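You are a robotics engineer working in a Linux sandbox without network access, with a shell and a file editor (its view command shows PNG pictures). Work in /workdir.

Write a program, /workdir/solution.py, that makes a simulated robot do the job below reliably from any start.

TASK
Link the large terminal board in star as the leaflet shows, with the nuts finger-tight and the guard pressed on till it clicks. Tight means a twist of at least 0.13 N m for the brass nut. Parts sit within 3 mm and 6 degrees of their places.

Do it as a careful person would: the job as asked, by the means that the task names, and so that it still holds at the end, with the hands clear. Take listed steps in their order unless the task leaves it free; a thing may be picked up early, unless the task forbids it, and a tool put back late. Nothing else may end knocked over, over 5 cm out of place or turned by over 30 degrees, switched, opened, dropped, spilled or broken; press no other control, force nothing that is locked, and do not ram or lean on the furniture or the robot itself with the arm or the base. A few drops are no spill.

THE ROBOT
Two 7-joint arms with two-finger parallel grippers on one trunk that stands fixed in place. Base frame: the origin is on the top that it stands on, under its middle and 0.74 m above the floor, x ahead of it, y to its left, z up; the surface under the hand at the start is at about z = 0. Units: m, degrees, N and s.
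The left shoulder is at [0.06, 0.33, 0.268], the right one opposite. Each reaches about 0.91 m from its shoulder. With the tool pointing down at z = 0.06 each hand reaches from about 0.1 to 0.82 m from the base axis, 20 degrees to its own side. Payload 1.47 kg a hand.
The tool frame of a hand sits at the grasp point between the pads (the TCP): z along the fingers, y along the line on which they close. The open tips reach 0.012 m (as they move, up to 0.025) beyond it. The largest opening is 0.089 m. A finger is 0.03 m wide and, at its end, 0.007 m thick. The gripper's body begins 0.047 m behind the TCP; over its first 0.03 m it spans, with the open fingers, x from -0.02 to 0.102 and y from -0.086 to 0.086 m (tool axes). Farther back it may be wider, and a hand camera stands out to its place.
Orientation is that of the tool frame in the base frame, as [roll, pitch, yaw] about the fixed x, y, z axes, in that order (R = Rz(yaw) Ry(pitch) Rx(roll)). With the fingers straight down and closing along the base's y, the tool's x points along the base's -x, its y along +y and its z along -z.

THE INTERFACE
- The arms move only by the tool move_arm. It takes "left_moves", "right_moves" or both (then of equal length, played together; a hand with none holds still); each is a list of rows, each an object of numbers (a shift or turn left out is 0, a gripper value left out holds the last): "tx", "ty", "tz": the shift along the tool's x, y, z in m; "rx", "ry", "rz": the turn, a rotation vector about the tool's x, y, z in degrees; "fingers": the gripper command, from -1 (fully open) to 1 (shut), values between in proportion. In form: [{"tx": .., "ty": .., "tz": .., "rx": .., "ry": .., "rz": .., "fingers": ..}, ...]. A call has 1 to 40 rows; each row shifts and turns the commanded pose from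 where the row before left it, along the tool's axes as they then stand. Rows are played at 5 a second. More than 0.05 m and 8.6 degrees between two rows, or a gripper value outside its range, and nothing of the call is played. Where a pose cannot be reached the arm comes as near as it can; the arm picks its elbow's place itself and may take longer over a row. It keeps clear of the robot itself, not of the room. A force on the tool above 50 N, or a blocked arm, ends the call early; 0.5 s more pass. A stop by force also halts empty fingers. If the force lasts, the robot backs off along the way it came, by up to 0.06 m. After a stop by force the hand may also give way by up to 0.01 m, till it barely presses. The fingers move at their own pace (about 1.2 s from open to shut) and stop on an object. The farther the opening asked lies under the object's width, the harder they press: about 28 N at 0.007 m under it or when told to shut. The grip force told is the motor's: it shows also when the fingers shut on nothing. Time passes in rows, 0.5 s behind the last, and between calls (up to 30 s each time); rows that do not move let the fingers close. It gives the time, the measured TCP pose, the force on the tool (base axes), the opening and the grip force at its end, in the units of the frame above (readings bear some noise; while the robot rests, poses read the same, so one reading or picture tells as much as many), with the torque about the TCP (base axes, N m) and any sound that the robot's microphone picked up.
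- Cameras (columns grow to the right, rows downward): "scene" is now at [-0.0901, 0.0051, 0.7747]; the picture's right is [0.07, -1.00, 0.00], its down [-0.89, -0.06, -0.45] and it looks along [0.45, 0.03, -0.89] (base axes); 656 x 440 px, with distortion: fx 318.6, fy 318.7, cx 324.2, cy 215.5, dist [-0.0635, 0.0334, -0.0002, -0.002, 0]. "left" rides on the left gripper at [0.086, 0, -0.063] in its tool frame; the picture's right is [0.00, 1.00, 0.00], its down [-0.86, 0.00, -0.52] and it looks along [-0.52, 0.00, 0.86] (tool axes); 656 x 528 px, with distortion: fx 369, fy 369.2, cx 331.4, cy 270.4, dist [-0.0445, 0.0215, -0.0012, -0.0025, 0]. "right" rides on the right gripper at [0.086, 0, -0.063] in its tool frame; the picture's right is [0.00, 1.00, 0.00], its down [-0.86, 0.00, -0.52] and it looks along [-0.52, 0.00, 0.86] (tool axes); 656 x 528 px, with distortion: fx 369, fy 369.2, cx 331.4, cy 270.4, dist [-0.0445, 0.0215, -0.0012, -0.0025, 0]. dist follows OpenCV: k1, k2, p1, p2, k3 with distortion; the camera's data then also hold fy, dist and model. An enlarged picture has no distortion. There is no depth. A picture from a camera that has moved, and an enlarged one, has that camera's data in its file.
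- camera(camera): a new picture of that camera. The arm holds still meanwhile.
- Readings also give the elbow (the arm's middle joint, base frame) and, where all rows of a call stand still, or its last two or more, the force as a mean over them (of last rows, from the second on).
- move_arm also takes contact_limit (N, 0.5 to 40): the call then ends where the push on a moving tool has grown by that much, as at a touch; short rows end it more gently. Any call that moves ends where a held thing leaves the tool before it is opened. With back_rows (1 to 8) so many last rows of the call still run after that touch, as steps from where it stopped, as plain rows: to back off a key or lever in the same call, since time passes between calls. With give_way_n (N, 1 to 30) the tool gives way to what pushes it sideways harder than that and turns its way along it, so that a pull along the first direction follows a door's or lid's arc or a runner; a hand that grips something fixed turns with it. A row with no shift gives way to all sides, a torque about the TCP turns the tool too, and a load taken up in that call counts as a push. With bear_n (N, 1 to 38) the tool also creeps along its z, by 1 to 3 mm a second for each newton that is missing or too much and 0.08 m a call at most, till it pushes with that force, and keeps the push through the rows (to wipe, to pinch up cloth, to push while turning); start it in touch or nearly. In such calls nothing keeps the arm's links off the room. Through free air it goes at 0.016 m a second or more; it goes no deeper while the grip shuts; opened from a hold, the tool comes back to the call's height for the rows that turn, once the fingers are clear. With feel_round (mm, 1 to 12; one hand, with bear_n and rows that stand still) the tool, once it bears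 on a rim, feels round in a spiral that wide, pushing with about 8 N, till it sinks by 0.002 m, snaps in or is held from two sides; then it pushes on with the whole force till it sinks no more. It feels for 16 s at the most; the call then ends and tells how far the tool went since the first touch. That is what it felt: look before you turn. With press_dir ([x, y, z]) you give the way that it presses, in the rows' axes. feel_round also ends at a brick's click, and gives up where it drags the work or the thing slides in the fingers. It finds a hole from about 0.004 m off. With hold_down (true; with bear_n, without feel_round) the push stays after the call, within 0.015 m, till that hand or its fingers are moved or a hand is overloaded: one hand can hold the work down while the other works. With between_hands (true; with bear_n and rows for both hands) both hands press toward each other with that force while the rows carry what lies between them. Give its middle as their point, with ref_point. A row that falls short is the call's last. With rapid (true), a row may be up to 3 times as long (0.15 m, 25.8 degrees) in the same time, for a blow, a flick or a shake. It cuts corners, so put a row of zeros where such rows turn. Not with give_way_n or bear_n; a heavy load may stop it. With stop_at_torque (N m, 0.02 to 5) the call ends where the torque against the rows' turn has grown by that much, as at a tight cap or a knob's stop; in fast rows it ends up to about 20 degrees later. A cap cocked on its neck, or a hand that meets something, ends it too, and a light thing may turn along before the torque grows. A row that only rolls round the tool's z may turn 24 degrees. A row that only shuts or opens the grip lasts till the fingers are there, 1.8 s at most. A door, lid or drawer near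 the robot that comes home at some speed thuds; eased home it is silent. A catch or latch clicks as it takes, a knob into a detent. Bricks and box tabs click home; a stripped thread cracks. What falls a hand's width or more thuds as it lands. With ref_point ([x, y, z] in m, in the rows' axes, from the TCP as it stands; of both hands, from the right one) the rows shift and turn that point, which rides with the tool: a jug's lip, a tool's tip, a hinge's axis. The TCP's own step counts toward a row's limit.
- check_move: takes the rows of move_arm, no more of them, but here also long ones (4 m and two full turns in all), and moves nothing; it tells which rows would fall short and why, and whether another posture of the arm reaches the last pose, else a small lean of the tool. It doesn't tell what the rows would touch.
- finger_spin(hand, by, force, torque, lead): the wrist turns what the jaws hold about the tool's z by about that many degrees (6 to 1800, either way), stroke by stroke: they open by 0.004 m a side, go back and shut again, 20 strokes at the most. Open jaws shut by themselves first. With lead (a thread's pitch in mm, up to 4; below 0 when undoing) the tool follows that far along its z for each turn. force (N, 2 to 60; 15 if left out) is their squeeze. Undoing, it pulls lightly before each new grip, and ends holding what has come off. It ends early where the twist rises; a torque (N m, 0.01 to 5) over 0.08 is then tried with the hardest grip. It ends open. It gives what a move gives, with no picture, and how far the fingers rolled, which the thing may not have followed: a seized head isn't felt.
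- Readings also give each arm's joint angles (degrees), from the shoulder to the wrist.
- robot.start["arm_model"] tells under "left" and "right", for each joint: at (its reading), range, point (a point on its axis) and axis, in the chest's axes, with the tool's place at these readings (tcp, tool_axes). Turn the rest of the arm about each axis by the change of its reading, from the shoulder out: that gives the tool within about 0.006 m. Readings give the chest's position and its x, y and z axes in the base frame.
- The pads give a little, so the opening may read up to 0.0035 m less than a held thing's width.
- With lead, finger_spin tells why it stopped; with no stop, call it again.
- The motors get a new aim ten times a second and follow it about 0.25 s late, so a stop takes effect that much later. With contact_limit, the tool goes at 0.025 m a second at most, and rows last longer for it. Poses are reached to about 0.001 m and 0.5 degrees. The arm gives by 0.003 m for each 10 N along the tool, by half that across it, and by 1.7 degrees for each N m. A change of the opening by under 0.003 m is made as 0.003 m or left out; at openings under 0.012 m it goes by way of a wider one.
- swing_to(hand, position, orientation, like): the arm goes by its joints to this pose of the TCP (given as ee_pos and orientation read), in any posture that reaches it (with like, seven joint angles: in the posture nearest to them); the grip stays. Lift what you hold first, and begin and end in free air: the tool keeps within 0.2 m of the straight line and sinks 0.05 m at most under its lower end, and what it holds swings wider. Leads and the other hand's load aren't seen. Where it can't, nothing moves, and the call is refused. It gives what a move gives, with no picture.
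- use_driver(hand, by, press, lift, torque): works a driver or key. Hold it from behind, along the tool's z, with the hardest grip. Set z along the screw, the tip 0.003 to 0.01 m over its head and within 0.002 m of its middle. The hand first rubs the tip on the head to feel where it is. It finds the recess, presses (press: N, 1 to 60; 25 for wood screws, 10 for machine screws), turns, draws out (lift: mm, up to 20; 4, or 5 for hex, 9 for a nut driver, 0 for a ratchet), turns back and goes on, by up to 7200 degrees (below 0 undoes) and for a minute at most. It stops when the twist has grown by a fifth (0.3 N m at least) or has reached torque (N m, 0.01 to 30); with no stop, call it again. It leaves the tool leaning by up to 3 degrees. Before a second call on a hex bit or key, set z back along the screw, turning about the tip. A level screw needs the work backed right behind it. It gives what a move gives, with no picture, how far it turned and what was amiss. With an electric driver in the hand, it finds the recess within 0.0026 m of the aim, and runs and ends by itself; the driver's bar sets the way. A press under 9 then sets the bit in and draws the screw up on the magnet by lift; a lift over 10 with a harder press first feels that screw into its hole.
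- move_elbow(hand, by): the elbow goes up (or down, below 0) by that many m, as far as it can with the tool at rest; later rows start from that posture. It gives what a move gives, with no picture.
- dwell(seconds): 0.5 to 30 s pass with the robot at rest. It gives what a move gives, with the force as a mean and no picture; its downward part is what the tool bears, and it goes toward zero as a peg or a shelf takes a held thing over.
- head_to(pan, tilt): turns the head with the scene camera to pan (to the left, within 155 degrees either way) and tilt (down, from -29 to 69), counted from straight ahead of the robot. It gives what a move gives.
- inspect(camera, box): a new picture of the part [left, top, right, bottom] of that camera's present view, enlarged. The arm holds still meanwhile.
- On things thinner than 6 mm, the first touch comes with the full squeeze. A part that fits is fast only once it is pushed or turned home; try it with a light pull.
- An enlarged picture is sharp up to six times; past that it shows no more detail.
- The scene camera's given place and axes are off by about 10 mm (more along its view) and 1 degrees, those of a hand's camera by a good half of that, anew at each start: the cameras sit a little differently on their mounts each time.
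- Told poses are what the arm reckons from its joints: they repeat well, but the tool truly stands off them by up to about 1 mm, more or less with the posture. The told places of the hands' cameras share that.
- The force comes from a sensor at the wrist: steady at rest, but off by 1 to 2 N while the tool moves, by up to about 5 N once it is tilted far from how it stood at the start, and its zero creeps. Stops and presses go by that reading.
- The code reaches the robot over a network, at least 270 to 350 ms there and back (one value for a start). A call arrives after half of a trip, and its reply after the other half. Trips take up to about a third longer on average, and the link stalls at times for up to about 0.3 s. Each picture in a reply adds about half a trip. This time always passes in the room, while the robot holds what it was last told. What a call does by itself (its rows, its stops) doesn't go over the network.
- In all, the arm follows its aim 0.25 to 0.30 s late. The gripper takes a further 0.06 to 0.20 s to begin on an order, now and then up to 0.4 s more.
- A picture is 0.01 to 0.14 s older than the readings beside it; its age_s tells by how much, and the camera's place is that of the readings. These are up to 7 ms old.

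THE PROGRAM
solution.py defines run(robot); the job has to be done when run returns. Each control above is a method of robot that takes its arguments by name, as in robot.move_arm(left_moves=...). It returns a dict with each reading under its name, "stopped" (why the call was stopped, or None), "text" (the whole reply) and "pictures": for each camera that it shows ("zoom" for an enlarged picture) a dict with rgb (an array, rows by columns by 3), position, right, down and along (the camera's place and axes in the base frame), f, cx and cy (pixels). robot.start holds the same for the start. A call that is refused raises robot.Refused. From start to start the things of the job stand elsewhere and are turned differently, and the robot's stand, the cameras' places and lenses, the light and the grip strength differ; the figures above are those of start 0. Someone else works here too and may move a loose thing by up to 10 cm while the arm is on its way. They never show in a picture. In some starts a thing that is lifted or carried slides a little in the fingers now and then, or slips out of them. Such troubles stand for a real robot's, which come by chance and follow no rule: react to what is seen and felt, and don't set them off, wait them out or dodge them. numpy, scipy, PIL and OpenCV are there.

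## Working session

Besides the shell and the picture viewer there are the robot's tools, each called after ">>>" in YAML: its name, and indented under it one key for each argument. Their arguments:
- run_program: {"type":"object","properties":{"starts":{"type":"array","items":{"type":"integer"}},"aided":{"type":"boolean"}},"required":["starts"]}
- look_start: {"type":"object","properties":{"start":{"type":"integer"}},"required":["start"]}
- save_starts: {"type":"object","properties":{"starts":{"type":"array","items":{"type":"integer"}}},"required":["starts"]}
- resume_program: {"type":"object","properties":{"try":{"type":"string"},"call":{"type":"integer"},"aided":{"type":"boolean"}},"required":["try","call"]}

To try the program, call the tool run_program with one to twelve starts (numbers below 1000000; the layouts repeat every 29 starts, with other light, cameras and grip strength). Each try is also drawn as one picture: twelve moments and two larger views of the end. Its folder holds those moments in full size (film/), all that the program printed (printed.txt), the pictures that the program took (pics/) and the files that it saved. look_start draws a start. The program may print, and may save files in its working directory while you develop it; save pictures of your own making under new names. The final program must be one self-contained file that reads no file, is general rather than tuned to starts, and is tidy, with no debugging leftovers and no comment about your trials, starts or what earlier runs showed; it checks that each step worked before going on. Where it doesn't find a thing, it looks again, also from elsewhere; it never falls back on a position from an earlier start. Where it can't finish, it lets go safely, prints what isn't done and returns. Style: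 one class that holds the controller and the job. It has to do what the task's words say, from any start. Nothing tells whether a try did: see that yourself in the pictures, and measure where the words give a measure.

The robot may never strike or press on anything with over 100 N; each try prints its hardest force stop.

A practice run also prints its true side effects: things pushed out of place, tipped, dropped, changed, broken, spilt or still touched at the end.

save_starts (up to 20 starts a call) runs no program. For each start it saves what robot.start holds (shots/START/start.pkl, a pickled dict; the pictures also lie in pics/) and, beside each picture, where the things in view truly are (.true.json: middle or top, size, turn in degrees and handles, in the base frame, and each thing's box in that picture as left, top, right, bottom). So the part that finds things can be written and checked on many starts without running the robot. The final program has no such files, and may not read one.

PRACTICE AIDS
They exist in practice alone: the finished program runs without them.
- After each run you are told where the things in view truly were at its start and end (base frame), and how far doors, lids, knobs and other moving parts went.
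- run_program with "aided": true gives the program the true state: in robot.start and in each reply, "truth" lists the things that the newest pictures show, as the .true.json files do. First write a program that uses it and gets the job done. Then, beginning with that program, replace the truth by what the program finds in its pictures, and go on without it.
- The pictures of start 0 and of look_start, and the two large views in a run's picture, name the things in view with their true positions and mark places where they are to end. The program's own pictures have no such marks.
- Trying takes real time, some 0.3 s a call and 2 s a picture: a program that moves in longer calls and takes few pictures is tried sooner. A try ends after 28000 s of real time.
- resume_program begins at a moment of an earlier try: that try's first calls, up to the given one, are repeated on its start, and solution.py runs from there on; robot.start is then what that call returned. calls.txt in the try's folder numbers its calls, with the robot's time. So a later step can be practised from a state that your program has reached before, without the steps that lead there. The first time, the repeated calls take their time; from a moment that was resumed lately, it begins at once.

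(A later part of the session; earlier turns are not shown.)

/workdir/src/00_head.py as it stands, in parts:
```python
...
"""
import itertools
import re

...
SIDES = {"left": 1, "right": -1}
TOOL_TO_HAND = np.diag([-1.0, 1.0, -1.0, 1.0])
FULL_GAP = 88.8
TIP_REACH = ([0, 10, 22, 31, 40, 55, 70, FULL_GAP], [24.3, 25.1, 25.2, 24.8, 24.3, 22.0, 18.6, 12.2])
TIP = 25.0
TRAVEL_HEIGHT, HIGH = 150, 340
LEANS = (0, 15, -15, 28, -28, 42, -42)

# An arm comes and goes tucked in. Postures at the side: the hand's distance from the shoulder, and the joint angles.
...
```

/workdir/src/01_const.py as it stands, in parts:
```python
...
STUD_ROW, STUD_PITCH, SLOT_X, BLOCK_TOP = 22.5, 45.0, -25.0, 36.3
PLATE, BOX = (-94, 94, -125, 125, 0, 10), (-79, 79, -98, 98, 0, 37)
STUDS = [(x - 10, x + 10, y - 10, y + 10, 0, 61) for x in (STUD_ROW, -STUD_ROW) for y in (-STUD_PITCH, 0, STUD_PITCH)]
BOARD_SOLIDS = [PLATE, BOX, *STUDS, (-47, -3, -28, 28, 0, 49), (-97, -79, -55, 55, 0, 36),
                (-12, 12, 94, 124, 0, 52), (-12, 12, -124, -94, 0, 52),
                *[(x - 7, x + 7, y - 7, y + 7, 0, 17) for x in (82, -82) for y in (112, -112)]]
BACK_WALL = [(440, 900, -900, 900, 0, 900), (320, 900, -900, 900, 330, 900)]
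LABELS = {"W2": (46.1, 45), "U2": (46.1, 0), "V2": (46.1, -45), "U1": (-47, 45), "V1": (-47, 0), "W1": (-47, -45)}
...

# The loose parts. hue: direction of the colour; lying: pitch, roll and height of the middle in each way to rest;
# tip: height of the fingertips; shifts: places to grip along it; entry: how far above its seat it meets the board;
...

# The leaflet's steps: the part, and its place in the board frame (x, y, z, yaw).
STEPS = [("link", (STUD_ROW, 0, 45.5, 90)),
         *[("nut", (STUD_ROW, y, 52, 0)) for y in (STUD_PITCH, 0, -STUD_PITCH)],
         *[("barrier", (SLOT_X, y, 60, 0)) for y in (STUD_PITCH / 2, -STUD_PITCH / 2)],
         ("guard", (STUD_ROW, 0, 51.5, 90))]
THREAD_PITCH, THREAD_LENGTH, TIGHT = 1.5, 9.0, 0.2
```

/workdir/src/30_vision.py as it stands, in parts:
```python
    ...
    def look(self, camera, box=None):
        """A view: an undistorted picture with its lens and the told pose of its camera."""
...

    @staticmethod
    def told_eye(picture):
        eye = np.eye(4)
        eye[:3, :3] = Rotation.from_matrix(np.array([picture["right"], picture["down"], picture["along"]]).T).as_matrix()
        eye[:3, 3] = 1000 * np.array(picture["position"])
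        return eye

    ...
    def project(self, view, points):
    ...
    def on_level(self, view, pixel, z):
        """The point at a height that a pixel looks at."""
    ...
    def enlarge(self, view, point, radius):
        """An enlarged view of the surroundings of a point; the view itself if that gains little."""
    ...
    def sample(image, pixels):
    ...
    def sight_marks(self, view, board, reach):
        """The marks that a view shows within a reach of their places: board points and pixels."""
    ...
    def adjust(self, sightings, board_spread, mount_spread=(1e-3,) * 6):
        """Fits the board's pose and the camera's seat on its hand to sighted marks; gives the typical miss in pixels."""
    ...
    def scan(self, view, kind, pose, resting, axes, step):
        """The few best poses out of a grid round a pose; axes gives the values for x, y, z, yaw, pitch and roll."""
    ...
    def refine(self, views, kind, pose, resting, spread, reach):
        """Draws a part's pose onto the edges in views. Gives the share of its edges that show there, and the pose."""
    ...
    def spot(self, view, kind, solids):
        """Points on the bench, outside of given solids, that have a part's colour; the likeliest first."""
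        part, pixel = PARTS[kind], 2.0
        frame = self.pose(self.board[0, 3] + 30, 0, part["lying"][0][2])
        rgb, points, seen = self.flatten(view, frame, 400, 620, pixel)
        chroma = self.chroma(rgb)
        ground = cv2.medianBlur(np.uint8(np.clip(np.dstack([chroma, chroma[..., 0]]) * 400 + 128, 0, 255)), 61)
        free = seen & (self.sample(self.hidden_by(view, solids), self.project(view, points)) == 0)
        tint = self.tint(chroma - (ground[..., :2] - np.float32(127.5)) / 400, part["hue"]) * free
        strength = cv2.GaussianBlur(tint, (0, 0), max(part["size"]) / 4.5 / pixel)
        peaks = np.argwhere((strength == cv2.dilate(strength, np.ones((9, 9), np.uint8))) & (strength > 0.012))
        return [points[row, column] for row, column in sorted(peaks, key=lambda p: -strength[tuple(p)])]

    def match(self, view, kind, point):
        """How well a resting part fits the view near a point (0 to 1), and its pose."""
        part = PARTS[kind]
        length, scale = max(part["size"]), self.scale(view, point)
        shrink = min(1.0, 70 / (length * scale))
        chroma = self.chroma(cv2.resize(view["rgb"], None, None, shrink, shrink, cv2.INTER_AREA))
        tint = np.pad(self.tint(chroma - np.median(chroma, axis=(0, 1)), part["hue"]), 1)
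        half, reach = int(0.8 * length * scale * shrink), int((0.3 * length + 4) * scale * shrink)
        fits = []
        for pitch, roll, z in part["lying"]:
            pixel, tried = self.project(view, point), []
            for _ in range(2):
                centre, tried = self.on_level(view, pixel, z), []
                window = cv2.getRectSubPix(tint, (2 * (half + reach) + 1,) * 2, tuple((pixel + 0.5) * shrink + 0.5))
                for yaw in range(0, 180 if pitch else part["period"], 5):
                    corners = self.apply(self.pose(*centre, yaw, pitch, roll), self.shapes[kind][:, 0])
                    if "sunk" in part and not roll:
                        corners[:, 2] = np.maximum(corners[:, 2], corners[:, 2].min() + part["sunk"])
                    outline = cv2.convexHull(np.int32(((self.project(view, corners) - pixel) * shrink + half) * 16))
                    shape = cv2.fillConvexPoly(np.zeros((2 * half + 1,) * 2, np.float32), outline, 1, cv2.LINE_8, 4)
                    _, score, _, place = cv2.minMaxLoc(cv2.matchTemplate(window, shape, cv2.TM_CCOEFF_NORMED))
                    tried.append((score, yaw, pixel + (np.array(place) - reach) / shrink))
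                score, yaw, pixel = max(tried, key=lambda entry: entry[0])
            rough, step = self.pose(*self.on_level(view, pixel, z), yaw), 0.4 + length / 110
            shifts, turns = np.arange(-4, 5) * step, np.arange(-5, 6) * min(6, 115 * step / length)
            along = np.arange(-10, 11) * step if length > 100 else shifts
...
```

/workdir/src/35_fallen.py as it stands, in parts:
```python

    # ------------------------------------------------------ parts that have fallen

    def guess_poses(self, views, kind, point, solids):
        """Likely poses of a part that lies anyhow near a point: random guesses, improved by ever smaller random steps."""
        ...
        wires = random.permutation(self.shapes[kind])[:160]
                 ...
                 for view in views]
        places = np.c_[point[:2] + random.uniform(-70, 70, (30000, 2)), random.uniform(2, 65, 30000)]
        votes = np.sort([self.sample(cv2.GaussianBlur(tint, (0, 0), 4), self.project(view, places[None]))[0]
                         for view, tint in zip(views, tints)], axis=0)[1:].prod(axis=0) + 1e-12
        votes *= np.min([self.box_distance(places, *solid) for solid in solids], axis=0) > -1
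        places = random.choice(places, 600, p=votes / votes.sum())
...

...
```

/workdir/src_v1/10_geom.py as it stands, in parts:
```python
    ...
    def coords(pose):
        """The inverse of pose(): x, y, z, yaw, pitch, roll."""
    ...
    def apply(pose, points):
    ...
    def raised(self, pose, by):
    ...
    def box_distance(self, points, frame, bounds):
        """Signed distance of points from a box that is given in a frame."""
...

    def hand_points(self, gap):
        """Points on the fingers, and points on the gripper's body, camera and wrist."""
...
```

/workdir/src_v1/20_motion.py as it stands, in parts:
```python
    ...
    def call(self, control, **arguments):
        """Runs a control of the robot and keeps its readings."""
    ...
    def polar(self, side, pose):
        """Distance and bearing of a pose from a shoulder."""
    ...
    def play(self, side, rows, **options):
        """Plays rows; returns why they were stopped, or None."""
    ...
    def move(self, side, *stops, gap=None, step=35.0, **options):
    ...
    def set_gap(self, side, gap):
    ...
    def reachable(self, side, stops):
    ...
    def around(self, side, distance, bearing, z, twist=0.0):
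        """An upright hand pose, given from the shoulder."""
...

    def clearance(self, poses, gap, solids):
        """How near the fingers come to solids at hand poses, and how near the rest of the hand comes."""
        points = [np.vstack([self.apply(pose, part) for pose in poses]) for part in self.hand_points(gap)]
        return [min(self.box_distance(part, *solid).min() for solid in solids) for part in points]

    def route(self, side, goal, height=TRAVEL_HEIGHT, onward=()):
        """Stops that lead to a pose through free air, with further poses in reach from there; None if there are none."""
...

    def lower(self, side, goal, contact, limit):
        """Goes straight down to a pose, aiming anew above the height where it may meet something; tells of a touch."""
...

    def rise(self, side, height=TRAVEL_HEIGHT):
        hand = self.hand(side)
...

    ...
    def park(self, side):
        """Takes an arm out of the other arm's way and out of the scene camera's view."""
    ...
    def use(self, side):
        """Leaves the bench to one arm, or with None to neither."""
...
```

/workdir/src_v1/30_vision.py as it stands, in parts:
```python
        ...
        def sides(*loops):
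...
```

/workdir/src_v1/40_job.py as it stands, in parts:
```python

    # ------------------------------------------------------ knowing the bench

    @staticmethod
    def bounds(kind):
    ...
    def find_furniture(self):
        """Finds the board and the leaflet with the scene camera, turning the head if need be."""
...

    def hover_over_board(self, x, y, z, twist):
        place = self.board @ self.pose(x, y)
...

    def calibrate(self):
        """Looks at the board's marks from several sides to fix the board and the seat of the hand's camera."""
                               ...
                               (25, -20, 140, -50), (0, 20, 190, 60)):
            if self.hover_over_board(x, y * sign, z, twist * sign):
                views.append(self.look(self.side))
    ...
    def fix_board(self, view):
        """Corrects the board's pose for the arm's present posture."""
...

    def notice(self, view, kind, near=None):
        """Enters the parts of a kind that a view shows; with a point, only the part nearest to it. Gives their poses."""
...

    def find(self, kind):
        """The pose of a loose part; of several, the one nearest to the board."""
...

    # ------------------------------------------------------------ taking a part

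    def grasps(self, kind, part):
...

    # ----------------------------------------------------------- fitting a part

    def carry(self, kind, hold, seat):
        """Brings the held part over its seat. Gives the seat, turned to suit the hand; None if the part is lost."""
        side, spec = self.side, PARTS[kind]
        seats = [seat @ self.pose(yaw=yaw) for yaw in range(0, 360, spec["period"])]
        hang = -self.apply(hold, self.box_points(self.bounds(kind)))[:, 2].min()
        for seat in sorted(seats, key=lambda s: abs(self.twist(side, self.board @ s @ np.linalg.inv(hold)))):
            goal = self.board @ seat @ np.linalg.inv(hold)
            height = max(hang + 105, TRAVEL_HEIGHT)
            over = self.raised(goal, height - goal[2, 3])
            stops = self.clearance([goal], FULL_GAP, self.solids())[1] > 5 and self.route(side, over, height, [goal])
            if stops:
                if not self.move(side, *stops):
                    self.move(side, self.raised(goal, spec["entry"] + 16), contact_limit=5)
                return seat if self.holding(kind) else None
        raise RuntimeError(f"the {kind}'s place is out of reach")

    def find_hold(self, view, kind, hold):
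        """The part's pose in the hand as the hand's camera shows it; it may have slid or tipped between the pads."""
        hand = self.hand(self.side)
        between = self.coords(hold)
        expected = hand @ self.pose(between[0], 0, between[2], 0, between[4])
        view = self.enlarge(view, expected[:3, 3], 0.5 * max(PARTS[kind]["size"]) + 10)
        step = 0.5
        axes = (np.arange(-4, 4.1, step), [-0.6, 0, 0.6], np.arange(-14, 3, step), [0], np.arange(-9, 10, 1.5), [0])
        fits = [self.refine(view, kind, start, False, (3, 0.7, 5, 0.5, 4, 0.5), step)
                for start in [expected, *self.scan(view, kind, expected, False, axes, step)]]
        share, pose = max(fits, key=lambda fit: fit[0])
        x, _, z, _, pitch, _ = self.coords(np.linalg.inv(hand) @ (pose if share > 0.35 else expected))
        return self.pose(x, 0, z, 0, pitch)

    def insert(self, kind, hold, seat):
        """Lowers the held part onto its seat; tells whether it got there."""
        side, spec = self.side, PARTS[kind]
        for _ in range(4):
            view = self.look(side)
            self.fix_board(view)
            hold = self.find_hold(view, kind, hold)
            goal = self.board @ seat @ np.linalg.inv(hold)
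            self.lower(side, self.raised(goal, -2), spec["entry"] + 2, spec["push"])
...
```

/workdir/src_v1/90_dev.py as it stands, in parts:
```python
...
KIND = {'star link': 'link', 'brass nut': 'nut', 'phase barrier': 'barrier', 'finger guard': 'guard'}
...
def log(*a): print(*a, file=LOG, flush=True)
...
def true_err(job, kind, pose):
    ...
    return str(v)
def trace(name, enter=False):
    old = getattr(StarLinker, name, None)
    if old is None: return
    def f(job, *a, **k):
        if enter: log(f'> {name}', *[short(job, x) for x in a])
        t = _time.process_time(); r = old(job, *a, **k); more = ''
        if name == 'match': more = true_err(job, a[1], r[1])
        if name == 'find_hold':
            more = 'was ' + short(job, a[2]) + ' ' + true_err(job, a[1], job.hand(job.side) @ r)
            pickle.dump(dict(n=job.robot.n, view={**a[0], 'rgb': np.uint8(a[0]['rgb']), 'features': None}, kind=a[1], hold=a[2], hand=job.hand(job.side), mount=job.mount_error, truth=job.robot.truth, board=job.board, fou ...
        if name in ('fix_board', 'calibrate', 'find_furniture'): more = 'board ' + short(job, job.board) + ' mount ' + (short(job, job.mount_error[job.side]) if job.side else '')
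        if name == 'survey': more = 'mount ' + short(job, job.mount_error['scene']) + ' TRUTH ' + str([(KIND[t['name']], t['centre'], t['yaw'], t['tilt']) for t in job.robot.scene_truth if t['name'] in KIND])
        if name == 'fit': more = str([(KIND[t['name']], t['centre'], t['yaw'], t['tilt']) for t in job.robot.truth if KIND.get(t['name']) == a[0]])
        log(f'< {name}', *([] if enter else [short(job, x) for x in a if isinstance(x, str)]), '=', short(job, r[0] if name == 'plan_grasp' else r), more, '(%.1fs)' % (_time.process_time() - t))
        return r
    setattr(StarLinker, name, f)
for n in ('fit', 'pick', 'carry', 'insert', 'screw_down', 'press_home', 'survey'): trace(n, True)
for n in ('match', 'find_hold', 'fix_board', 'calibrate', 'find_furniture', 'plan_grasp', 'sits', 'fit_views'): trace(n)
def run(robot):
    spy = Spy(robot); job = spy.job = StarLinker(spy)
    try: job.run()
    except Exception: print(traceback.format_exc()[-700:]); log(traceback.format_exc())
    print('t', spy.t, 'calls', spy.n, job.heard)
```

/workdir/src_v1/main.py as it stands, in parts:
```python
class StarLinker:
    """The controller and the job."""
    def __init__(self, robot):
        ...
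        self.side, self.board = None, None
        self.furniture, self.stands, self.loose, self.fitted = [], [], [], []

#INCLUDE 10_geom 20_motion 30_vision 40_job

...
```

```bash
cd /workdir && python3 - <<'EOF'
p='/workdir/src/01_const.py'; s=open(p).read()
a=s.index('PLATE, BOX ='); b=s.index('BACK_WALL')
s=s[:a]+'''BOARD_SOLIDS = [(-94, 94, -125, 125, 0, 10), (-79, 79, -98, 98, 0, 37), (-97, -79, -55, 55, 0, 36),
                (-12, 12, 94, 124, 0, 52), (-12, 12, -124, -94, 0, 52),
                (-47, -3, -28, 28, 0, 49), (-33, -12, -55, 55, 0, 52), (13, 32, -55, 55, 0, 44),
                *[(x - 5, x + 5, y - 5, y + 5, 0, 61) for x in (STUD_ROW, -STUD_ROW) for y in (-STUD_PITCH, 0, STUD_PITCH)],
                *[(x - 7, x + 7, y - 7, y + 7, 0, 17) for x in (82, -82) for y in (112, -112)]]
'''+s[b:]
a=s.index('# The loose parts.'); b=s.index("# The leaflet's steps")
s=s[:a]+'''# The loose parts. hue: direction of the colour; period: turn after which it looks the same; waits: heights of its
# middle; entry: how far above its seat it meets the board; push: force to get it in; stand: the fixture that it
# waits in, and sunk: how deep; rests: its axes that may point up when it is laid down, each with a cost.
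EITHER_FACE = [((0, 0, 1), 0), ((0, 0, -1), 0)]
PARTS = {
    "guard": dict(size=(121, 31, 31), hue=47, period=180, waits=(15.5,), entry=25, push=4,
                  rests=[((0, 0, 1), 0), ((0, 1, 0), 70), ((0, -1, 0), 70)]),
    "link": dict(size=(112, 22, 3), hue=78, period=180, waits=(17.5, 1.5), entry=17, push=4, rests=EITHER_FACE,
                 stand=[(-60, 60, -28, 28, -17.5, -13), (19, 25, -20, 20, -17.5, -2), (-25, -19, -20, 20, -17.5, -2)]),
    "barrier": dict(size=(40, 4, 48), hue=165, period=180, waits=(30,), entry=13, push=11,
                    rests=[((0, 0, 1), 0), ((0, 1, 0), -5), ((0, -1, 0), -5)],
                    stand=[(-26, 26, -8, 8, -30, -12), (-32, 32, -24, 24, -30, -24)], sunk=13),
    "nut": dict(size=(19.6, 17, 10), hue=78, period=60, waits=(5,), entry=5, push=4, rests=EITHER_FACE),
}

# Ways to grip a part. turn: yaw and roll that bring y across the gripped faces; size: of what is gripped, so turned;
# tip: height of the fingertips over its middle; shifts: places along it; fits: the part can be fitted from this grip,
# while from the others it is only moved or turned over.
GRIPS = {
    "guard": [dict(turn=(0, 0), size=(121, 31, 31), tip=-2, shifts=(0, 42, -42), cost=0, fits=True),
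              dict(turn=(0, 0), size=(121, 31, 31), tip=7.5, shifts=(0, 35, -35), cost=70, fits=False),
              dict(turn=(0, 90), size=(121, 31, 31), tip=7.5, shifts=(0, 35, -35), cost=70, fits=False)],
    "link": [dict(turn=(0, 0), size=(112, 22, 3), tip=-4.5, shifts=(0,), cost=0, fits=True),
             dict(turn=(0, 0), size=(112, 22, 3), tip=-3, shifts=(0, 20, -20, 38, -38), cost=70, fits=False),
             dict(turn=(0, 90), size=(112, 3, 22), tip=4, shifts=(0, 20, -20, 38, -38), cost=70, fits=False)],
    "barrier": [dict(turn=(0, 0), size=(40, 4, 48), tip=8, shifts=(0, 8, -8), cost=0, fits=True),
                dict(turn=(90, 0), size=(4, 40, 48), tip=-3, shifts=(0, 6, -6), cost=30, fits=True),
                dict(turn=(0, 0), size=(40, 4, 48), tip=12, shifts=(0, 12, -12), cost=90, fits=False),
                dict(turn=(90, 0), size=(4, 40, 48), tip=-3, shifts=(0, 12, -12, 24, -24), cost=90, fits=False),
                dict(turn=(0, 90), size=(40, 48, 4), tip=-3, shifts=(0, 12, -12, 24, -24), cost=90, fits=False)],
    "nut": [dict(turn=(0, 0), size=(9.8, 17, 10), tip=-3, shifts=(0, 8, -8), cost=0, fits=True),
            dict(turn=(0, 0), size=(9.8, 17, 10), tip=-3, shifts=(0, 13, -13), cost=70, fits=False),
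            dict(turn=(30, 0), size=(2, 19.6, 8), tip=-3.5, shifts=(0, 9, -9, 12, -12), cost=75, fits=False)],
}

'''+s[b:]
open(p,'w').write(s)

p='/workdir/src/00_head.py'; s=open(p).read()
s=s.replace("import itertools\n","import functools\nimport itertools\n")
s=s.replace("LEANS = (0, 15, -15, 28, -28, 42, -42)\n","""LEANS, MOST_TILT = (0, 15, -15, 28, -28, 44, -44), 52
CAMERA_POLE = [(-45, 45, -45, 45, 0, 100), (-70, 72, -28, 28, 90, 125)]
""")
open(p,'w').write(s)

p='/workdir/src/10_geom.py'; s=open(p).read()
s=s.replace('''    @staticmethod
    def box_points''','''    @staticmethod
    def tilt(pose):
        return np.degrees(np.arccos(np.clip(pose[2, 2], -1, 1)))

    @staticmethod
    def box_points''')
s=s.replace('''    @staticmethod
    def finger_boxes''','''    def distance(self, points, solids):
        """Signed distance of points from the nearest of some boxes, each given with its frame."""
        return np.min([self.box_distance(points, *solid) for solid in solids], axis=0)

    @staticmethod
    def finger_boxes''')
s=s.replace("    def hand_points","    @functools.lru_cache(maxsize=None)\n    def hand_points")
open(p,'w').write(s)

p='/workdir/src/20_motion.py'; s=open(p).read()
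a=s.index("    def clearance("); b=s.index("    def route(")
s=s[:a]+'''    def clearance(self, poses, gap, solids):
        """How near the fingers come to solids at hand poses, and how near the rest of the hand comes to them or the bench."""
        fingers, body = [np.vstack([self.apply(pose, part) for pose in poses]) for part in self.hand_points(gap)]
        return self.distance(fingers, solids).min(), min(self.distance(body, solids).min(), body[:, 2].min())

'''+s[b:]
a=s.index("    def lower("); b=s.index("    def rise(")
s=s[:a]+'''    def lower(self, side, goal, contact, limit, up=(0, 0, 1)):
        """Goes straight down to a pose, aiming anew above the height where it may meet something; tells of a touch."""
        def above(height):
            return self.pose(*np.multiply(up, height)) @ goal

        here = (self.hand(side) - goal)[:3, 3] @ up
        return bool(self.move(side, above(here), above(min(here, contact + 6)), contact_limit=8)
                    or self.move(side, above(min(here, contact + 2)), goal, step=6, contact_limit=limit))

'''+s[b:]
open(p,'w').write(s)

p='/workdir/src/30_vision.py'; s=open(p).read()
s=s.replace('''part["lying"][0][2])''','''part["waits"][0])''')
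s=s.replace('''free = seen & (self.sample''','''free = seen & (points[..., 0] > -30) & (self.sample''')
a=s.index('        for pitch, roll, z in part["lying"]:'); b=s.index('                    outline = ')
s=s[:a]+'''        for z in part["waits"]:
            pixel, tried = self.project(view, point), []
            for _ in range(2):
                centre, tried = self.on_level(view, pixel, z), []
                window = cv2.getRectSubPix(tint, (2 * (half + reach) + 1,) * 2, tuple((pixel + 0.5) * shrink + 0.5))
                for yaw in range(0, part["period"], 5):
                    corners = self.apply(self.pose(*centre, yaw), self.shapes[kind][:, 0])
                    corners[:, 2] = np.maximum(corners[:, 2], corners[:, 2].min() + part.get("sunk", 0))
'''+s[b:]
open(p,'w').write(s)

p='/workdir/src/35_fallen.py'; s=open(p).read()
s=s.replace("    # ------------------------------------------------------ parts that have fallen\n\n","")
s=s.replace("random.uniform(-70, 70, (30000, 2)), random.uniform(2, 65, 30000)]","random.uniform(-100, 100, (32000, 2)), random.uniform(2, 68, 32000)]")
s=s.replace("votes *= np.min([self.box_distance(places, *solid) for solid in solids], axis=0) > -1","votes *= self.distance(places, solids) > 0")
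s+='''
    def turn_guard(self, views, pose):
        """The guard's pose, rolled so that its open face is the bottom: that face is darker than its rim."""
        along, across = np.meshgrid(np.r_[-54:-18:3, 21:55:3], np.r_[-14.3, 14.3, -12:12.1:1.5])
        face = np.stack([along, across, np.full(along.shape, -15.5)], axis=-1)

        def openness(turned):
            shades, weights = [0.11 * turned[2, 2]], [0.01]
            for view in views:
                eye = (np.linalg.inv(turned) @ self.eye(view))[:3, 3]
                light = np.median(self.sample(view["features"][..., 2], self.project(view, self.apply(turned, face))), axis=1)
                shades.append(light[:2].min() - np.median(light[2:]))
                weights.append(max(0, -(eye[2] + 15.5) / np.linalg.norm(eye) - 0.15))
            return np.average(shades, weights=weights)

        return max((pose @ self.pose(roll=roll) for roll in range(0, 360, 90)), key=openness)
'''
open(p,'w').write(s)

p='/workdir/src/main.py'; s=open(p).read()
s=s.replace("10_geom 20_motion 30_vision 40_job","10_geom 20_motion 30_vision 35_fallen 40_bench 50_take 60_fit")
s=s.replace('''        self.furniture, self.stands, self.loose, self.fitted = [], [], [], []
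''','''        self.furniture, self.stands, self.loose, self.fitted = [], [], [], []
        self.astray, self.failed_grasps, self.held = {}, [], None
''')
open(p,'w').write(s)

old=open('/workdir/src/40_job.py').read()
def cut(a,b): return old[old.index(a):old.index(b)]
bench=cut('\n    # ------------------------------------------------------ knowing','    def hover_over_board')+'''    def hover(self, point, z, twist, back=0.0):
        """Takes the open hand over a point, or short of it on the camera's side; tells whether it got there."""
        goal = self.around(self.side, *self.polar(self.side, self.pose(*point)), z, twist) @ self.pose(-back)
        stops = self.route(self.side, goal, min(z, TRAVEL_HEIGHT))
        return stops is not None and not self.move(self.side, *stops, gap=FULL_GAP)

'''+cut('    def calibrate','    def notice').replace("self.hover_over_board(x, y * sign, z, twist * sign)","self.hover(self.apply(self.board, (x, y * sign, 0)), z, twist * sign)")+'''    def hints(self, view, kind):
        """Points where a view suggests a part, leaving out the board, the leaflet and parts of other kinds."""
        known = [(self.board, box) for box in BOARD_SOLIDS[1:]] + [(self.board @ p, self.bounds(k)) for k, p in self.fitted]
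        known += [(pose, self.bounds(other) * 1.15) for other, pose in self.loose if other != kind]
        return self.spot(view, kind, known + self.furniture[-1:])

    def enter(self, kind, pose):
        self.forget(kind, pose, 14 + PARTS[kind]["size"][1] / 4)
        self.loose.append((kind, pose))

    def forget(self, kind, pose, within=0.01):
        self.loose = [part for part in self.loose if part[0] != kind or np.linalg.norm((part[1] - pose)[:3, 3]) > within]

    def lose(self, kind, pose):
        """Notes that a part may now lie anyhow, somewhere near a pose."""
        self.astray[kind] = pose[:3, 3]
        self.forget(kind, pose, np.inf)

    def notice(self, view, kind, near=None):
        """Enters the upright parts of a kind that a view shows; with a point, only the nearest. Gives their poses."""
        wanted = sum(step[0] == kind for step in STEPS) - sum(done == kind for done, _ in self.fitted)
        points, found = self.hints(view, kind)[:wanted + 3], []
        if near is not None:
            points, wanted = [near] + sorted(points, key=lambda point: np.linalg.norm(point - near)), 1
        size = PARTS[kind]["size"]
        for point in points:
            if len(found) < wanted and all(self.box_distance(point, pose, self.bounds(kind)) > 6 for pose in found):
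                quality, pose = self.match(self.enlarge(view, point, 0.9 * max(size) + 4), kind, point)
                if quality > 0.45:
                    found.append(pose)
                    self.enter(kind, pose)
                    if "stand" in PARTS[kind] and pose[2, 3] > size[2] / 2 + 3:
                        self.stands = [s for s in self.stands if np.linalg.norm((s[1] - pose)[:3, 3]) > 28] + [(kind, pose)]
        return found

    def overviews(self):
        """Views of the bench: from the scene camera, then from both hands in several directions."""
        self.use(None)
        view = self.look("scene")
        close = self.enlarge(view, self.board[:3, 3], 100)
        self.adjust([(close, *self.sight_marks(close, self.board, 30))], (1e-3,) * 4, (6, 6, 10, 0.7, 0.7, 0.7))
        self.loose = []
        for kind in PARTS:
            if kind not in self.astray:
                self.notice(view, kind)
        yield view
        for side, twist in itertools.product(SIDES, (0, 60, 120, -60, -120)):
            self.use(side)
            if self.hover(self.apply(self.board, (-60, 0, 0)), 280, twist):
                yield self.look(side)

    def sides_near(self, pose, loyalty=150):
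        return sorted(SIDES, key=lambda side: self.polar(side, pose)[0] - loyalty * (side == self.side))

    def circle(self, point, radius):
        """Views of the surroundings of a point from all round; none if the hands cannot get round it."""
        for side in self.sides_near(self.pose(*point)):
            self.use(side)
            views, way = [], -1 if self.twist(side, self.hand(side)) > 0 else 1
            for twist in (-135, -45, 45, 135, 90, 0, -90):
                if len(views) < 4 and self.hover(point, TRAVEL_HEIGHT, way * twist, 30):
                    views.append(self.enlarge(self.look(side), point, radius))
            if len(views) >= 3:
                return views
        return []

    def study(self, kind, point):
        """Enters a part that lies anyhow near a point, if looks from all round and closer looks both show one."""
        views, solids = self.circle(point, np.inf), self.solids()
        guesses = self.guess_poses(views, kind, point, solids) if views else []
        fits = [self.refine(views, kind, guess, False, (3, 3, 3, 8, 8, 8), 1.2) for guess in guesses]
        resting = [(share, pose) for share, pose in fits for outline in [self.apply(pose, self.shapes[kind][:, 0])]
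                   if share > 0.4 and min(self.distance(outline, solids).min(), outline[:, 2].min()) < 4]
        if resting:
            pose = max(resting, key=lambda fit: fit[0])[1]
            views = self.circle(pose[:3, 3], 0.6 * max(PARTS[kind]["size"]) + 10) or views
            share, pose = max((self.refine(views, kind, pose @ self.pose(yaw=yaw, roll=roll), False, (2, 2, 2, 8, 8, 8), 0.8)
                               for yaw in range(0, PARTS[kind]["period"], 20 if kind == "nut" else 180) for roll in (0, 180)),
                              key=lambda fit: fit[0])
            if kind == "guard":
                pose = self.turn_guard(views, pose)
            elif kind != "barrier" and pose[2, 2] < 0:
                pose = pose @ self.pose(roll=180)
            if share > 0.48:
                self.enter(kind, pose)

    def search(self, kind):
        """Looks for a part from more and more places, first as it was laid out, then as if it had fallen.
        Pauses after each look."""
        yield
        if kind not in self.astray:
            for view in self.overviews():
                if view["camera"] != "scene":
                    self.notice(view, kind)
                yield
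        last = self.astray.setdefault(kind, self.board[:3, 3])
        on_board = self.apply(self.board, [(0, 60, 0), (0, -60, 0)])
        studied = []
        for points in itertools.chain([[last]], ([*self.hints(view, kind)[:3], *on_board] for view in self.overviews())):
            for point in points:
                if all(np.linalg.norm((point - other)[:2]) > 45 for other in studied):
                    studied.append(point)
                    self.study(kind, point)
                    yield

'''+cut('    def find(self','\n    # ------------------------------------------------------------ taking')
open('/workdir/src/40_bench.py','w').write(bench)

take='''
    # ------------------------------------------------- taking and laying down

    def placings(self, part, period, grip):
        """Hand poses for one grip on a part, each with the way up from it, a cost and how much the pads cover."""
        length, width, height = grip["size"]
        tips = self.box_points((-15, 15, -width / 2 - 10, width / 2 + 10, -TIP, -TIP))
        for yaw, flip in itertools.product(range(0, 180, period), (0, 180)):
            frame = part @ self.pose(yaw=yaw + grip["turn"][0], roll=grip["turn"][1])
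            level = frame @ self.pose(pitch=np.degrees(np.arctan2(frame[2, 0], frame[2, 2]))) @ self.pose(yaw=flip)
            face = self.apply(frame, self.box_points((-length / 2, length / 2, 0, 0, -height / 2, height / 2), 0.9))
            for lean, shift in itertools.product(LEANS, grip["shifts"]) if self.tilt(level) < 40 else ():
                pose = level @ self.pose(shift, 0, grip["tip"] + 15 * abs(np.sin(np.radians(lean))), 0, lean) @ self.pose(z=TIP)
                pose[:3, 3] += level[:3, 2] * max(0, 0.6 - self.apply(pose, tips)[:, 2].min()) / level[2, 2]
                pad = self.apply(np.linalg.inv(pose), face)
                covered = ((np.abs(pad[:, 0]) < 15) & (pad[:, 2] > -TIP)).sum()
                if covered and (not grip["fits"] or self.tilt(np.linalg.inv(part) @ pose) < MOST_TILT):
                    cost = grip["cost"] + abs(lean) + abs(shift) / 3 + self.tilt(level) * (2 if grip["fits"] else 1)
                    yield pose, level[:3, 2], cost, covered

    def grasps(self, kind, part, side):
        """Ways for a hand to take a part, the best first: cost, pose, way up, opening and grip."""
        solids = self.solids(without=part) + [(np.eye(4), box) for box in CAMERA_POLE]
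        solids = [solid for solid in solids if self.box_distance(part[:3, 3], *solid) < 260]
        out = []
        for grip in GRIPS[kind]:
            placings = list(self.placings(part, PARTS[kind]["period"], grip))
            most = max((placing[3] for placing in placings), default=0)
            for pose, up, cost, covered in placings:
                twist, wrist = self.twist(side, pose), self.polar(side, pose @ self.pose(z=250))[0]
                if covered < 0.3 * most or abs(twist) > 155 or wrist < 165:
                    continue
                cost += 30 * (1 - covered / most) + 1.5 * max(0, 195 - wrist) + abs(twist) / 25
                cost += abs(twist - self.twist(side, self.hand(side))) / 25
                cost += 45 * sum(np.linalg.norm((pose - other)[:3, 3]) < 20 and pose[:3, 1] @ other[:3, 1] > 0.9
                                 for other in self.failed_grasps)
                for slack in (12, 5):
                    gap = grip["size"][1] + slack
                    fingers, body = self.clearance([pose, self.pose(*35 * up) @ pose, self.pose(*70 * up) @ pose], gap, solids)
                    risk = 5 * max(0, 6 - fingers) + 3 * max(0, 20 - body) + 150 * (min(fingers, body) < 0.7) + 2 * (12 - slack)
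                    out.append(dict(cost=cost + risk, pose=pose, up=up, gap=gap, grip=grip))
                    if fingers > 3:
                        break
        return sorted(out, key=lambda grasp: grasp["cost"])

    def plan_grasp(self, kind, part, seat, loyalty):
        """Chooses a hand and a grasp; gives the grasp, and the way to a pose above it and aside, to look from."""
        grasps = {}
        for (floor, ceiling), side in itertools.product(((0, 150), (150, 400)), self.sides_near(part, loyalty)):
            if side not in grasps:
                grasps[side] = self.grasps(kind, part, side)
            for grasp in [grasp for grasp in grasps[side] if floor <= grasp["cost"] < ceiling][:30]:
                self.use(side)
                if grasp["grip"]["fits"] and not self.seatings(kind, np.linalg.inv(grasp["pose"]) @ part, grasp["grip"], seat):
                    continue
                above = self.pose(*75 * grasp["up"]) @ grasp["pose"]
                aside = max((above @ self.pose(y=y) for y in (-20, 20)), key=lambda pose: self.polar(side, pose)[0])
                stops = self.route(side, aside, onward=[above, grasp["pose"]])
                if stops:
                    return grasp, stops
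        raise RuntimeError(f"the {kind} lies where no hand can take it")

    def holding(self):
        """Whether the jaws are still kept apart by the part that they took."""
        return self.held is not None and self.gap(self.side) > max(self.held["grip"]["size"][1] - 10, 0) + 1.5

    def lift(self, kind, part):
        """Lifts the part that was just taken, first drawing it away from the arm's foot if it lies close to that.
        Tells whether it came freely."""
        hand = self.hand(self.side)
        outward = self.apply(part, self.box_points(self.bounds(kind), 10))[:, :2] - self.shoulder[self.side]
        nearest = min(outward, key=np.linalg.norm)
        away = self.pose(*nearest * max(0, 88 / np.linalg.norm(nearest) - 1))
        stops = self.raised(hand, 2), away @ self.raised(hand, 4), away @ self.raised(hand, 22)
        return not self.move(self.side, *stops, contact_limit=20)

    def take(self, kind, part, grasp):
        """Goes down to a grasp, shuts the jaws and lifts; tells whether the part is in the hand."""
        side, width = self.side, grasp["grip"]["size"][1]
        above = self.pose(*75 * grasp["up"]) @ grasp["pose"]
        self.move(side, above, gap=grasp["gap"])
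        if not self.lower(side, grasp["pose"], 14, 8, grasp["up"]):
            x, _, z, _, pitch, _ = self.coords(np.linalg.inv(self.hand(side)) @ grasp["pose"])
            hold = self.pose(x, 0, z, 0, pitch) @ np.linalg.inv(grasp["pose"]) @ part
            hold = max((hold @ self.pose(yaw=yaw) for yaw in range(0, 360, PARTS[kind]["period"])), key=lambda h: h[1, 1])
            if -2.9 < self.set_gap(side, width - 10) - width < 1.2 and self.lift(kind, part):
                self.forget(kind, part)
                self.held = dict(kind=kind, pose=hold, grip=grasp["grip"])
                return True
            self.set_gap(side, grasp["gap"])
        self.move(side, above)
        return False

    def pick(self, kind, seat):
        """Takes a part and lifts it, after a last look from just above."""
        seen, self.failed_grasps = None, []
        for _ in range(16):
            part = self.find(kind) if seen is None else seen
            grasp, stops = self.plan_grasp(kind, part, seat, 150 if seen is None else 1000)
            off = self.coords(np.linalg.inv(self.hand(self.side)) @ stops[-1])
            if seen is None or np.linalg.norm(off[:3]) > 30 or np.linalg.norm(off[3:]) > 14:
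                stopped = self.move(self.side, *stops, gap=FULL_GAP)
                if stopped or kind not in self.astray:
                    self.forget(kind, part)
                    seen = None if stopped else next(iter(self.notice(self.look(self.side), kind, part[:3, 3])), None)
                    if seen is None:
                        self.failed_grasps.append(grasp["pose"])
                    continue
            if self.take(kind, part, grasp):
                return
            seen = None
            self.failed_grasps.append(grasp["pose"])
            self.lose(kind, part)
        raise RuntimeError(f"the {kind} could not be picked up")

    def held_points(self, hand):
        return self.apply(hand @ self.held["pose"], self.shapes[self.held["kind"]][:, 0])

    def carrying_height(self, goal):
        """The height of the hand at which the held part passes over the board, on its way to a hand pose."""
        hang = max(hand[2, 3] - self.held_points(hand)[:, 2].min() for hand in (self.hand(self.side), np.eye(4), goal))
        top = max([61] + [place[2, 3] + PARTS[kind]["size"][2] / 2 for kind, place in self.fitted])
        return max(hang, TIP) + top + 24

    def let_go(self):
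        self.set_gap(self.side, self.held["grip"]["size"][1] + 9)
        self.held = None

    def laying_pose(self):
        """The hand's tilt and height that lay the held part on the bench, as near to a good way to rest as can be."""
        options = []
        for (axis, cost), limit in itertools.product(PARTS[self.held["kind"]]["rests"], (MOST_TILT, 40, 28)):
            up = self.held["pose"][:3, :3] @ axis
            needed, about = np.degrees(np.arccos(np.clip(up[2], -1, 1))), np.array([up[1], -up[0], 0])
            hand = np.eye(4)
            hand[:3, :3] = Rotation.from_rotvec(about * min(needed, limit) / (np.linalg.norm(about) + 1e-9), degrees=True).as_matrix()
            lowest = self.apply(hand, np.vstack(self.hand_points(self.held["grip"]["size"][1] + 9)))[:, 2].min()
            bottom = self.held_points(hand)[:, 2].min()
            fall = max(0, bottom - lowest + 0.5)
            options.append((cost + needed - 0.8 * min(needed, limit) + 2 * fall, self.raised(hand, fall - bottom)))
        return min(options, key=lambda option: option[0])[1]

    def lay_down(self):
        """Lays the held part on a free spot of the bench, along the arm if it can be."""
        side, kind, tilted = self.side, self.held["kind"], self.laying_pose()
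        solids = self.solids() + [(np.eye(4), box) for box in CAMERA_POLE]
        spots = [self.around(side, distance, bearing, 0) for distance in (290, 350, 410) for bearing in range(-90, 91, 10)]
        spots = [spot for spot in spots if spot[0, 3] > 90 and abs(spot[1, 3]) < 470 and self.distance(spot[:3, 3], solids) > 85]
        spots.sort(key=lambda spot: np.linalg.norm((spot - self.hand(side))[:2, 3]))
        heading = np.degrees(np.arctan2(*(tilted @ self.held["pose"])[1::-1, 0]))
        for yaws, spot in itertools.product(((0, 180), (45, -45, 135, -135), (90, -90)), spots[:8]):
            goals = [spot @ self.pose(yaw=yaw - heading) @ tilted for yaw in yaws]
            for goal in sorted(goals, key=lambda pose: abs(self.twist(side, pose))):
                height, back = self.carrying_height(goal), goal @ self.pose(z=45)
                stops = (min(self.clearance([goal, back], 60, solids)) > 10
                         and self.route(side, self.raised(goal, 45), height, [goal, back]))
                if stops:
                    if not self.move(side, *stops):
                        self.lower(side, goal, 10, 3)
                    self.lose(kind, self.hand(side) @ self.held["pose"])
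                    self.let_go()
                    self.move(side, self.hand(side) @ self.pose(z=45), step=12)
                    return
        raise RuntimeError(f"there is no room to lay the {kind} down")
'''
open('/workdir/src/50_take.py','w').write(take)

fit='''
    # ----------------------------------------------------------- fitting a part

    def seatings(self, kind, hold, grip, seat):
        """The turns of a seat at which the hand has room with a part so held, by the twist that they need."""
        goals = [(self.board @ seat @ self.pose(yaw=yaw) @ np.linalg.inv(hold), seat @ self.pose(yaw=yaw))
                 for yaw in range(0, 360, PARTS[kind]["period"])]
        goals.sort(key=lambda goal: abs(self.twist(self.side, goal[0])))
        return [turned for goal, turned in goals
                for fingers, body in [self.clearance([goal], grip["size"][1] + 9, self.solids())] if fingers > -0.5 and body > 5]

    def carry(self, seat):
        """Brings the held part over its seat. Gives the seat, turned to suit the hand; None if it did not get there."""
        side, kind, hold = self.side, self.held["kind"], self.held["pose"]
        for seat in self.seatings(kind, hold, self.held["grip"], seat):
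            goal = self.board @ seat @ np.linalg.inv(hold)
            height = self.carrying_height(goal)
            over = self.raised(goal, height - goal[2, 3])
            stops = self.route(side, over, height, [goal])
            if stops:
                # Lengthwise to the box's wall the link could fall into the gap behind it, so it is turned first.
                turned = self.pose(*(stops[0] - over)[:3, 3]) @ over
                if kind == "link" and self.reachable(side, [stops[0], turned, *stops[1:], goal]):
                    stops.insert(1, turned)
                if self.move(side, *stops):
                    return None
                self.move(side, self.raised(goal, PARTS[kind]["entry"] + 16), contact_limit=5)
                return seat if self.holding() else None
        return None

    def check_hold(self, view):
        """Corrects the held part's pose where the hand's camera clearly shows that it slid down or tipped."""
        kind, hand = self.held["kind"], self.hand(self.side)
        expected = hand @ self.held["pose"]
        view = self.enlarge(view, expected[:3, 3], 0.5 * max(PARTS[kind]["size"]) + 10)
        order = [0, 1, 2, 3, 4, 5] if abs(self.held["pose"][1, 1]) > 0.7 else [1, 0, 2, 3, 5, 4]
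        aside, down = [-0.6, 0, 0.6], np.arange(-16, 3, 0.5)
        choices = []
        for margin, axes in ((0, ([-1, 0, 1], aside, [-1, 0, 1], [0], [0], [0])),
                             (0.05, ([0], aside, down, [0], [0], [0])),
                             (0.2, (np.arange(-4, 4.1, 0.5), aside, down, [0], np.arange(-9, 10, 1.5), [0]))):
            for start in self.scan(view, kind, expected, False, [axes[i] for i in order], 0.5):
                share, pose = self.refine([view], kind, start, False, (0.6, 0.6, 0.6, 0.3, 0.5, 0.5), 0.5)
                change = self.coords(np.linalg.inv(expected) @ pose) * [len(axes[i]) > 3 for i in order]
                choices.append((max(share, 0.3) - margin, change))
        self.held["pose"] = self.held["pose"] @ self.pose(*max(choices, key=lambda choice: choice[0])[1])

    def insert(self, seat):
        """Lowers the held part onto its seat, feeling for it if it meets a rim; tells whether it got there."""
        side, spec = self.side, PARTS[self.held["kind"]]
        slack = min(0.6 * spec["entry"], 5.5)
        for _ in range(3):
            view = self.look(side)
            self.fix_board(view)
            self.check_hold(view)
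            goal = self.board @ seat @ np.linalg.inv(self.held["pose"])
            self.lower(side, self.raised(goal, -2), spec["entry"] + 2, spec["push"])
            if self.holding() and slack < self.hand(side)[2, 3] - goal[2, 3] < spec["entry"] + 8:
                down = -(self.hand(side) @ TOOL_TO_HAND)[2, :3]
                self.play(side, [{}] * 10, bear_n=14, feel_round=3, press_dir=list(down))
            short = self.hand(side)[2, 3] - goal[2, 3]
            if not self.holding() or short <= slack:
                return self.holding()
            self.move(side, self.raised(self.hand(side), 8), self.raised(goal, max(spec["entry"] + 16, short + 8)))
        return False

    def upright(self, place, period):
        """The upright hand pose with the fingertips at a place on the board that needs the least twist."""
        poses = [self.board @ place @ self.pose(z=TIP, yaw=yaw) for yaw in range(0, 360, period)]
        return min(poses, key=lambda pose: abs(self.twist(self.side, pose)))

    def seen_at(self, kind, place):
        """Looks at a place on the board, if need be from several sides. Gives the pose of the part that stands on or
        straight over it, relative to the place; None if there is none."""
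        side = self.side
        self.rise(side)
        self.move(side, self.hand(side), gap=FULL_GAP)
        for twist in (None, -50, 50):
            if twist is None or self.hover(self.apply(self.board, place[:3, 3]), 170, twist):
                view = self.look(side)
                self.fix_board(view)
                pose = self.board @ place
                view = self.enlarge(view, pose[:3, 3], 0.9 * max(PARTS[kind]["size"]) + 4)
                axes = ([0], [0], np.arange(-3, 18, 0.5), range(0, 60, 5) if kind == "nut" else [0], [0], [0])
                share, found = max((self.refine([view], kind, start, True, (0.5, 0.5, 2, 3, 1, 1), 0.5)
                                    for start in self.scan(view, kind, pose, True, axes, 0.5)), key=lambda fit: fit[0])
                if share > 0.55:
                    return np.linalg.inv(pose) @ found
        return None

    def spin_nut(self, nut, most):
        """Turns the nut on its stud, by a number of degrees at the most; gives the turn, and whether it ended tight."""
        side = self.side
        grip = self.upright(self.pose(*nut[:3, 3] - (0, 0, 2), yaw=self.coords(nut)[3]), 60)
        off = self.coords(np.linalg.inv(self.hand(side)) @ grip)
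        if np.linalg.norm(off[3:]) > 5 or np.linalg.norm(off[:3]) > 15:
            self.rise(side, grip[2, 3] + 16)
            self.move(side, self.raised(grip, max(16, self.hand(side)[2, 3] - grip[2, 3])), gap=PARTS["nut"]["size"][1] + 9)
        self.lower(side, grip, 10, 5)
        turned = 0.0
        for _ in range(6):
            if abs(turned) > abs(most) - 60:
                break
            stopped = self.call("finger_spin", hand=side, by=float(np.clip(most - turned, -1080, 1080)),
                                lead=float(np.sign(most)) * THREAD_PITCH, torque=TIGHT if most > 0 else 3 * TIGHT)
            turned += np.sign(most) * abs(float(re.search(r"fingers rolled: (-?[\\d.]+)", self.reading["text"]).group(1)))
            if stopped:
                return turned, "torque asked" in self.reading["text"]
        return turned, False

    def screw_home(self, place, nut):
        """Runs the nut down until it is tight on the link; a nut that jams on the way is undone. Tells whether it is home."""
        for _ in range(3):
            due = 360 * (nut - place)[2, 3] / THREAD_PITCH
            turned, tight = self.spin_nut(nut, due + 900)
            found = self.seen_at("nut", place)
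            if tight and (abs(turned - due) < 300 or found is not None and found[2, 3] < 1.2):
                return True
            if found is None:
                return False
            nut = place @ found
            if tight:
                self.spin_nut(nut, -360 * (THREAD_LENGTH - found[2, 3]) / THREAD_PITCH - 450)
                self.set_gap(self.side, PARTS["nut"]["size"][1] + 9)
                return False
        return False

    def press_home(self, kind, place, forces):
        """Presses on a part's top with the shut fingers, harder each time; tells whether it clicked or stands home."""
        side, self.heard = self.side, []
        top = self.upright(place @ self.pose(z=PARTS[kind]["size"][2] / 2 + np.interp(0, *TIP_REACH) - TIP), 180)
        self.rise(side, top[2, 3] + 35)
        self.move(side, self.raised(top, 35), gap=0)
        for force in (*forces, None):
            touched = self.lower(side, self.raised(top, -3), 6, 3)
            proud = self.hand(side)[2, 3] - top[2, 3]
            if not touched or proud > 9:
                return False
            if proud < 1.0 and (kind != "guard" or self.heard or force is None):
                return True
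            if force:
                self.play(side, [{}] * 10, bear_n=force)
                self.move(side, self.raised(self.hand(side), 14))
        return False

    def fasten(self, kind, place, seat):
        """Screws or presses home the part that was just set on its seat; tells whether it now sits in its place."""
        if kind == "nut":
            return self.screw_home(place, seat)
        if kind != "link" and not self.press_home(kind, place, (30, 36) if kind == "guard" else (15, 22)):
            return False
        found = self.seen_at(kind, place)
        return found is not None and found[2, 3] < 5 and self.tilt(found) < 4

    def fit(self, kind, place):
        """Does one step of the leaflet, starting over with the part wherever it ends up if something goes wrong."""
        entrance = self.raised(place, THREAD_LENGTH * (kind == "nut"))
        for _ in range(9):
            self.pick(kind, entrance)
            seat = self.carry(entrance) if self.held["grip"]["fits"] else None
            if seat is not None and self.insert(seat):
                self.let_go()
                if self.fasten(kind, place, seat):
                    self.fitted.append((kind, place))
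                    return
            if self.holding():
                self.lay_down()
            else:
                self.held = None
                self.lose(kind, self.hand(self.side))
        raise RuntimeError(f"the {kind} could not be fitted")

    def work(self):
        for side in SIDES:
            self.park(side)
        self.find_furniture()
        for side in SIDES:
            self.use(side)
            self.calibrate()
        for kind, place in STEPS:
            self.fit(kind, self.pose(*place))

    def withdraw(self):
        """Lets go of what is still held, on the bench, and takes the hands clear."""
        if self.holding():
            self.lay_down()
        self.use(None)

    def run(self):
        for stage in (self.work, self.withdraw):
            try:
                stage()
            except (RuntimeError, self.robot.Refused) as trouble:
                print(f"Stopped: {trouble}.")
        missing = [kind for kind, _ in STEPS[len(self.fitted):]]
        print("Not fitted: " + ", ".join(missing) + "." if missing else "The board is linked in star.")
'''
open('/workdir/src/60_fit.py','w').write(fit)

p='/workdir/src/90_dev.py'; s=open(p).read()
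a=s.index('def trace(name'); b=s.index('def run(robot)')
s=s[:a]+'''def trace(name, enter=False):
    old = getattr(StarLinker, name)
    def f(job, *a, **k):
        if enter: log(f'> {name}', *[short(job, x) for x in a])
        was = job.held and job.held['pose']; nl = len(job.loose)
        t = _time.process_time(); r = old(job, *a, **k); more = ''
        if name == 'match': more = true_err(job, a[1], r[1])
        if name == 'check_hold': more = 'moved ' + short(job, np.linalg.inv(was) @ job.held['pose']) + ' ' + true_err(job, job.held['kind'], job.hand(job.side) @ job.held['pose'])
        if name in ('fix_board', 'calibrate', 'find_furniture'): more = 'board ' + short(job, job.board) + ' mount ' + (short(job, job.mount_error[job.side]) if job.side else '')
        if name == 'study': more = ' | '.join(short(job, p) + ' ' + true_err(job, k_, p) for k_, p in job.loose if k_ == a[0]) + ' q ' + str(np.round(job.__dict__.get('_q', []), 2).tolist()[-3:])
        if name == 'plan_grasp': g = r[0]; more = f"{job.side} cost {g['cost']:.0f} gap {g['gap']} grip {GRIPS[a[0]].index(g['grip'])} {short(job, g['pose'])}"
        if name == 'refine':
            if len(a[0]) > 1: job.__dict__.setdefault('_q', []).append(r[0])
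            job._last = r[0]; return r
        if name == 'seen_at': more = 'q %.2f' % job._last
        if name in ('fit', 'lay_down'): more = str([(KIND[t['name']], t['centre'], t['yaw'], t['tilt']) for t in job.robot.truth if KIND.get(t['name']) == (a[0] if a else '')])
        log(f'< {name}', *([] if enter else [short(job, x) for x in a if isinstance(x, str)]), '=', '' if name == 'plan_grasp' else short(job, r), more, '(%.1fs)' % (_time.process_time() - t))
        return r
    setattr(StarLinker, name, f)
for n in ('fit', 'pick', 'carry', 'insert', 'screw_home', 'press_home', 'study', 'lay_down'): trace(n, True)
for n in ('match', 'check_hold', 'fix_board', 'calibrate', 'find_furniture', 'plan_grasp', 'seen_at', 'take', 'spin_nut', 'refine', 'laying_pose'): trace(n)
'''+s[b:]
s=s.replace("print('t', spy.t, 'calls', spy.n, job.heard)","print('t', spy.t, 'calls', spy.n, 'astray', list(job.astray))")
open(p,'w').write(s)
open('/workdir/src/91_quick.py','w').write('''def _fasten(job, kind, place, seat, old=StarLinker.fasten):
    if kind in ('nut', 'guard'): job.rise(job.side); return True
    return old(job, kind, place, seat)
StarLinker.fasten = _fasten
STEPS[-1] = ('guard', (STUD_ROW, 0, 54.5, 90))
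''')
EOF
rm src/40_job.py; ./mk.sh 91_quick && python3 -m pyflakes solution.py 2>/dev/null | head
```

```text
1339 solution.py
```

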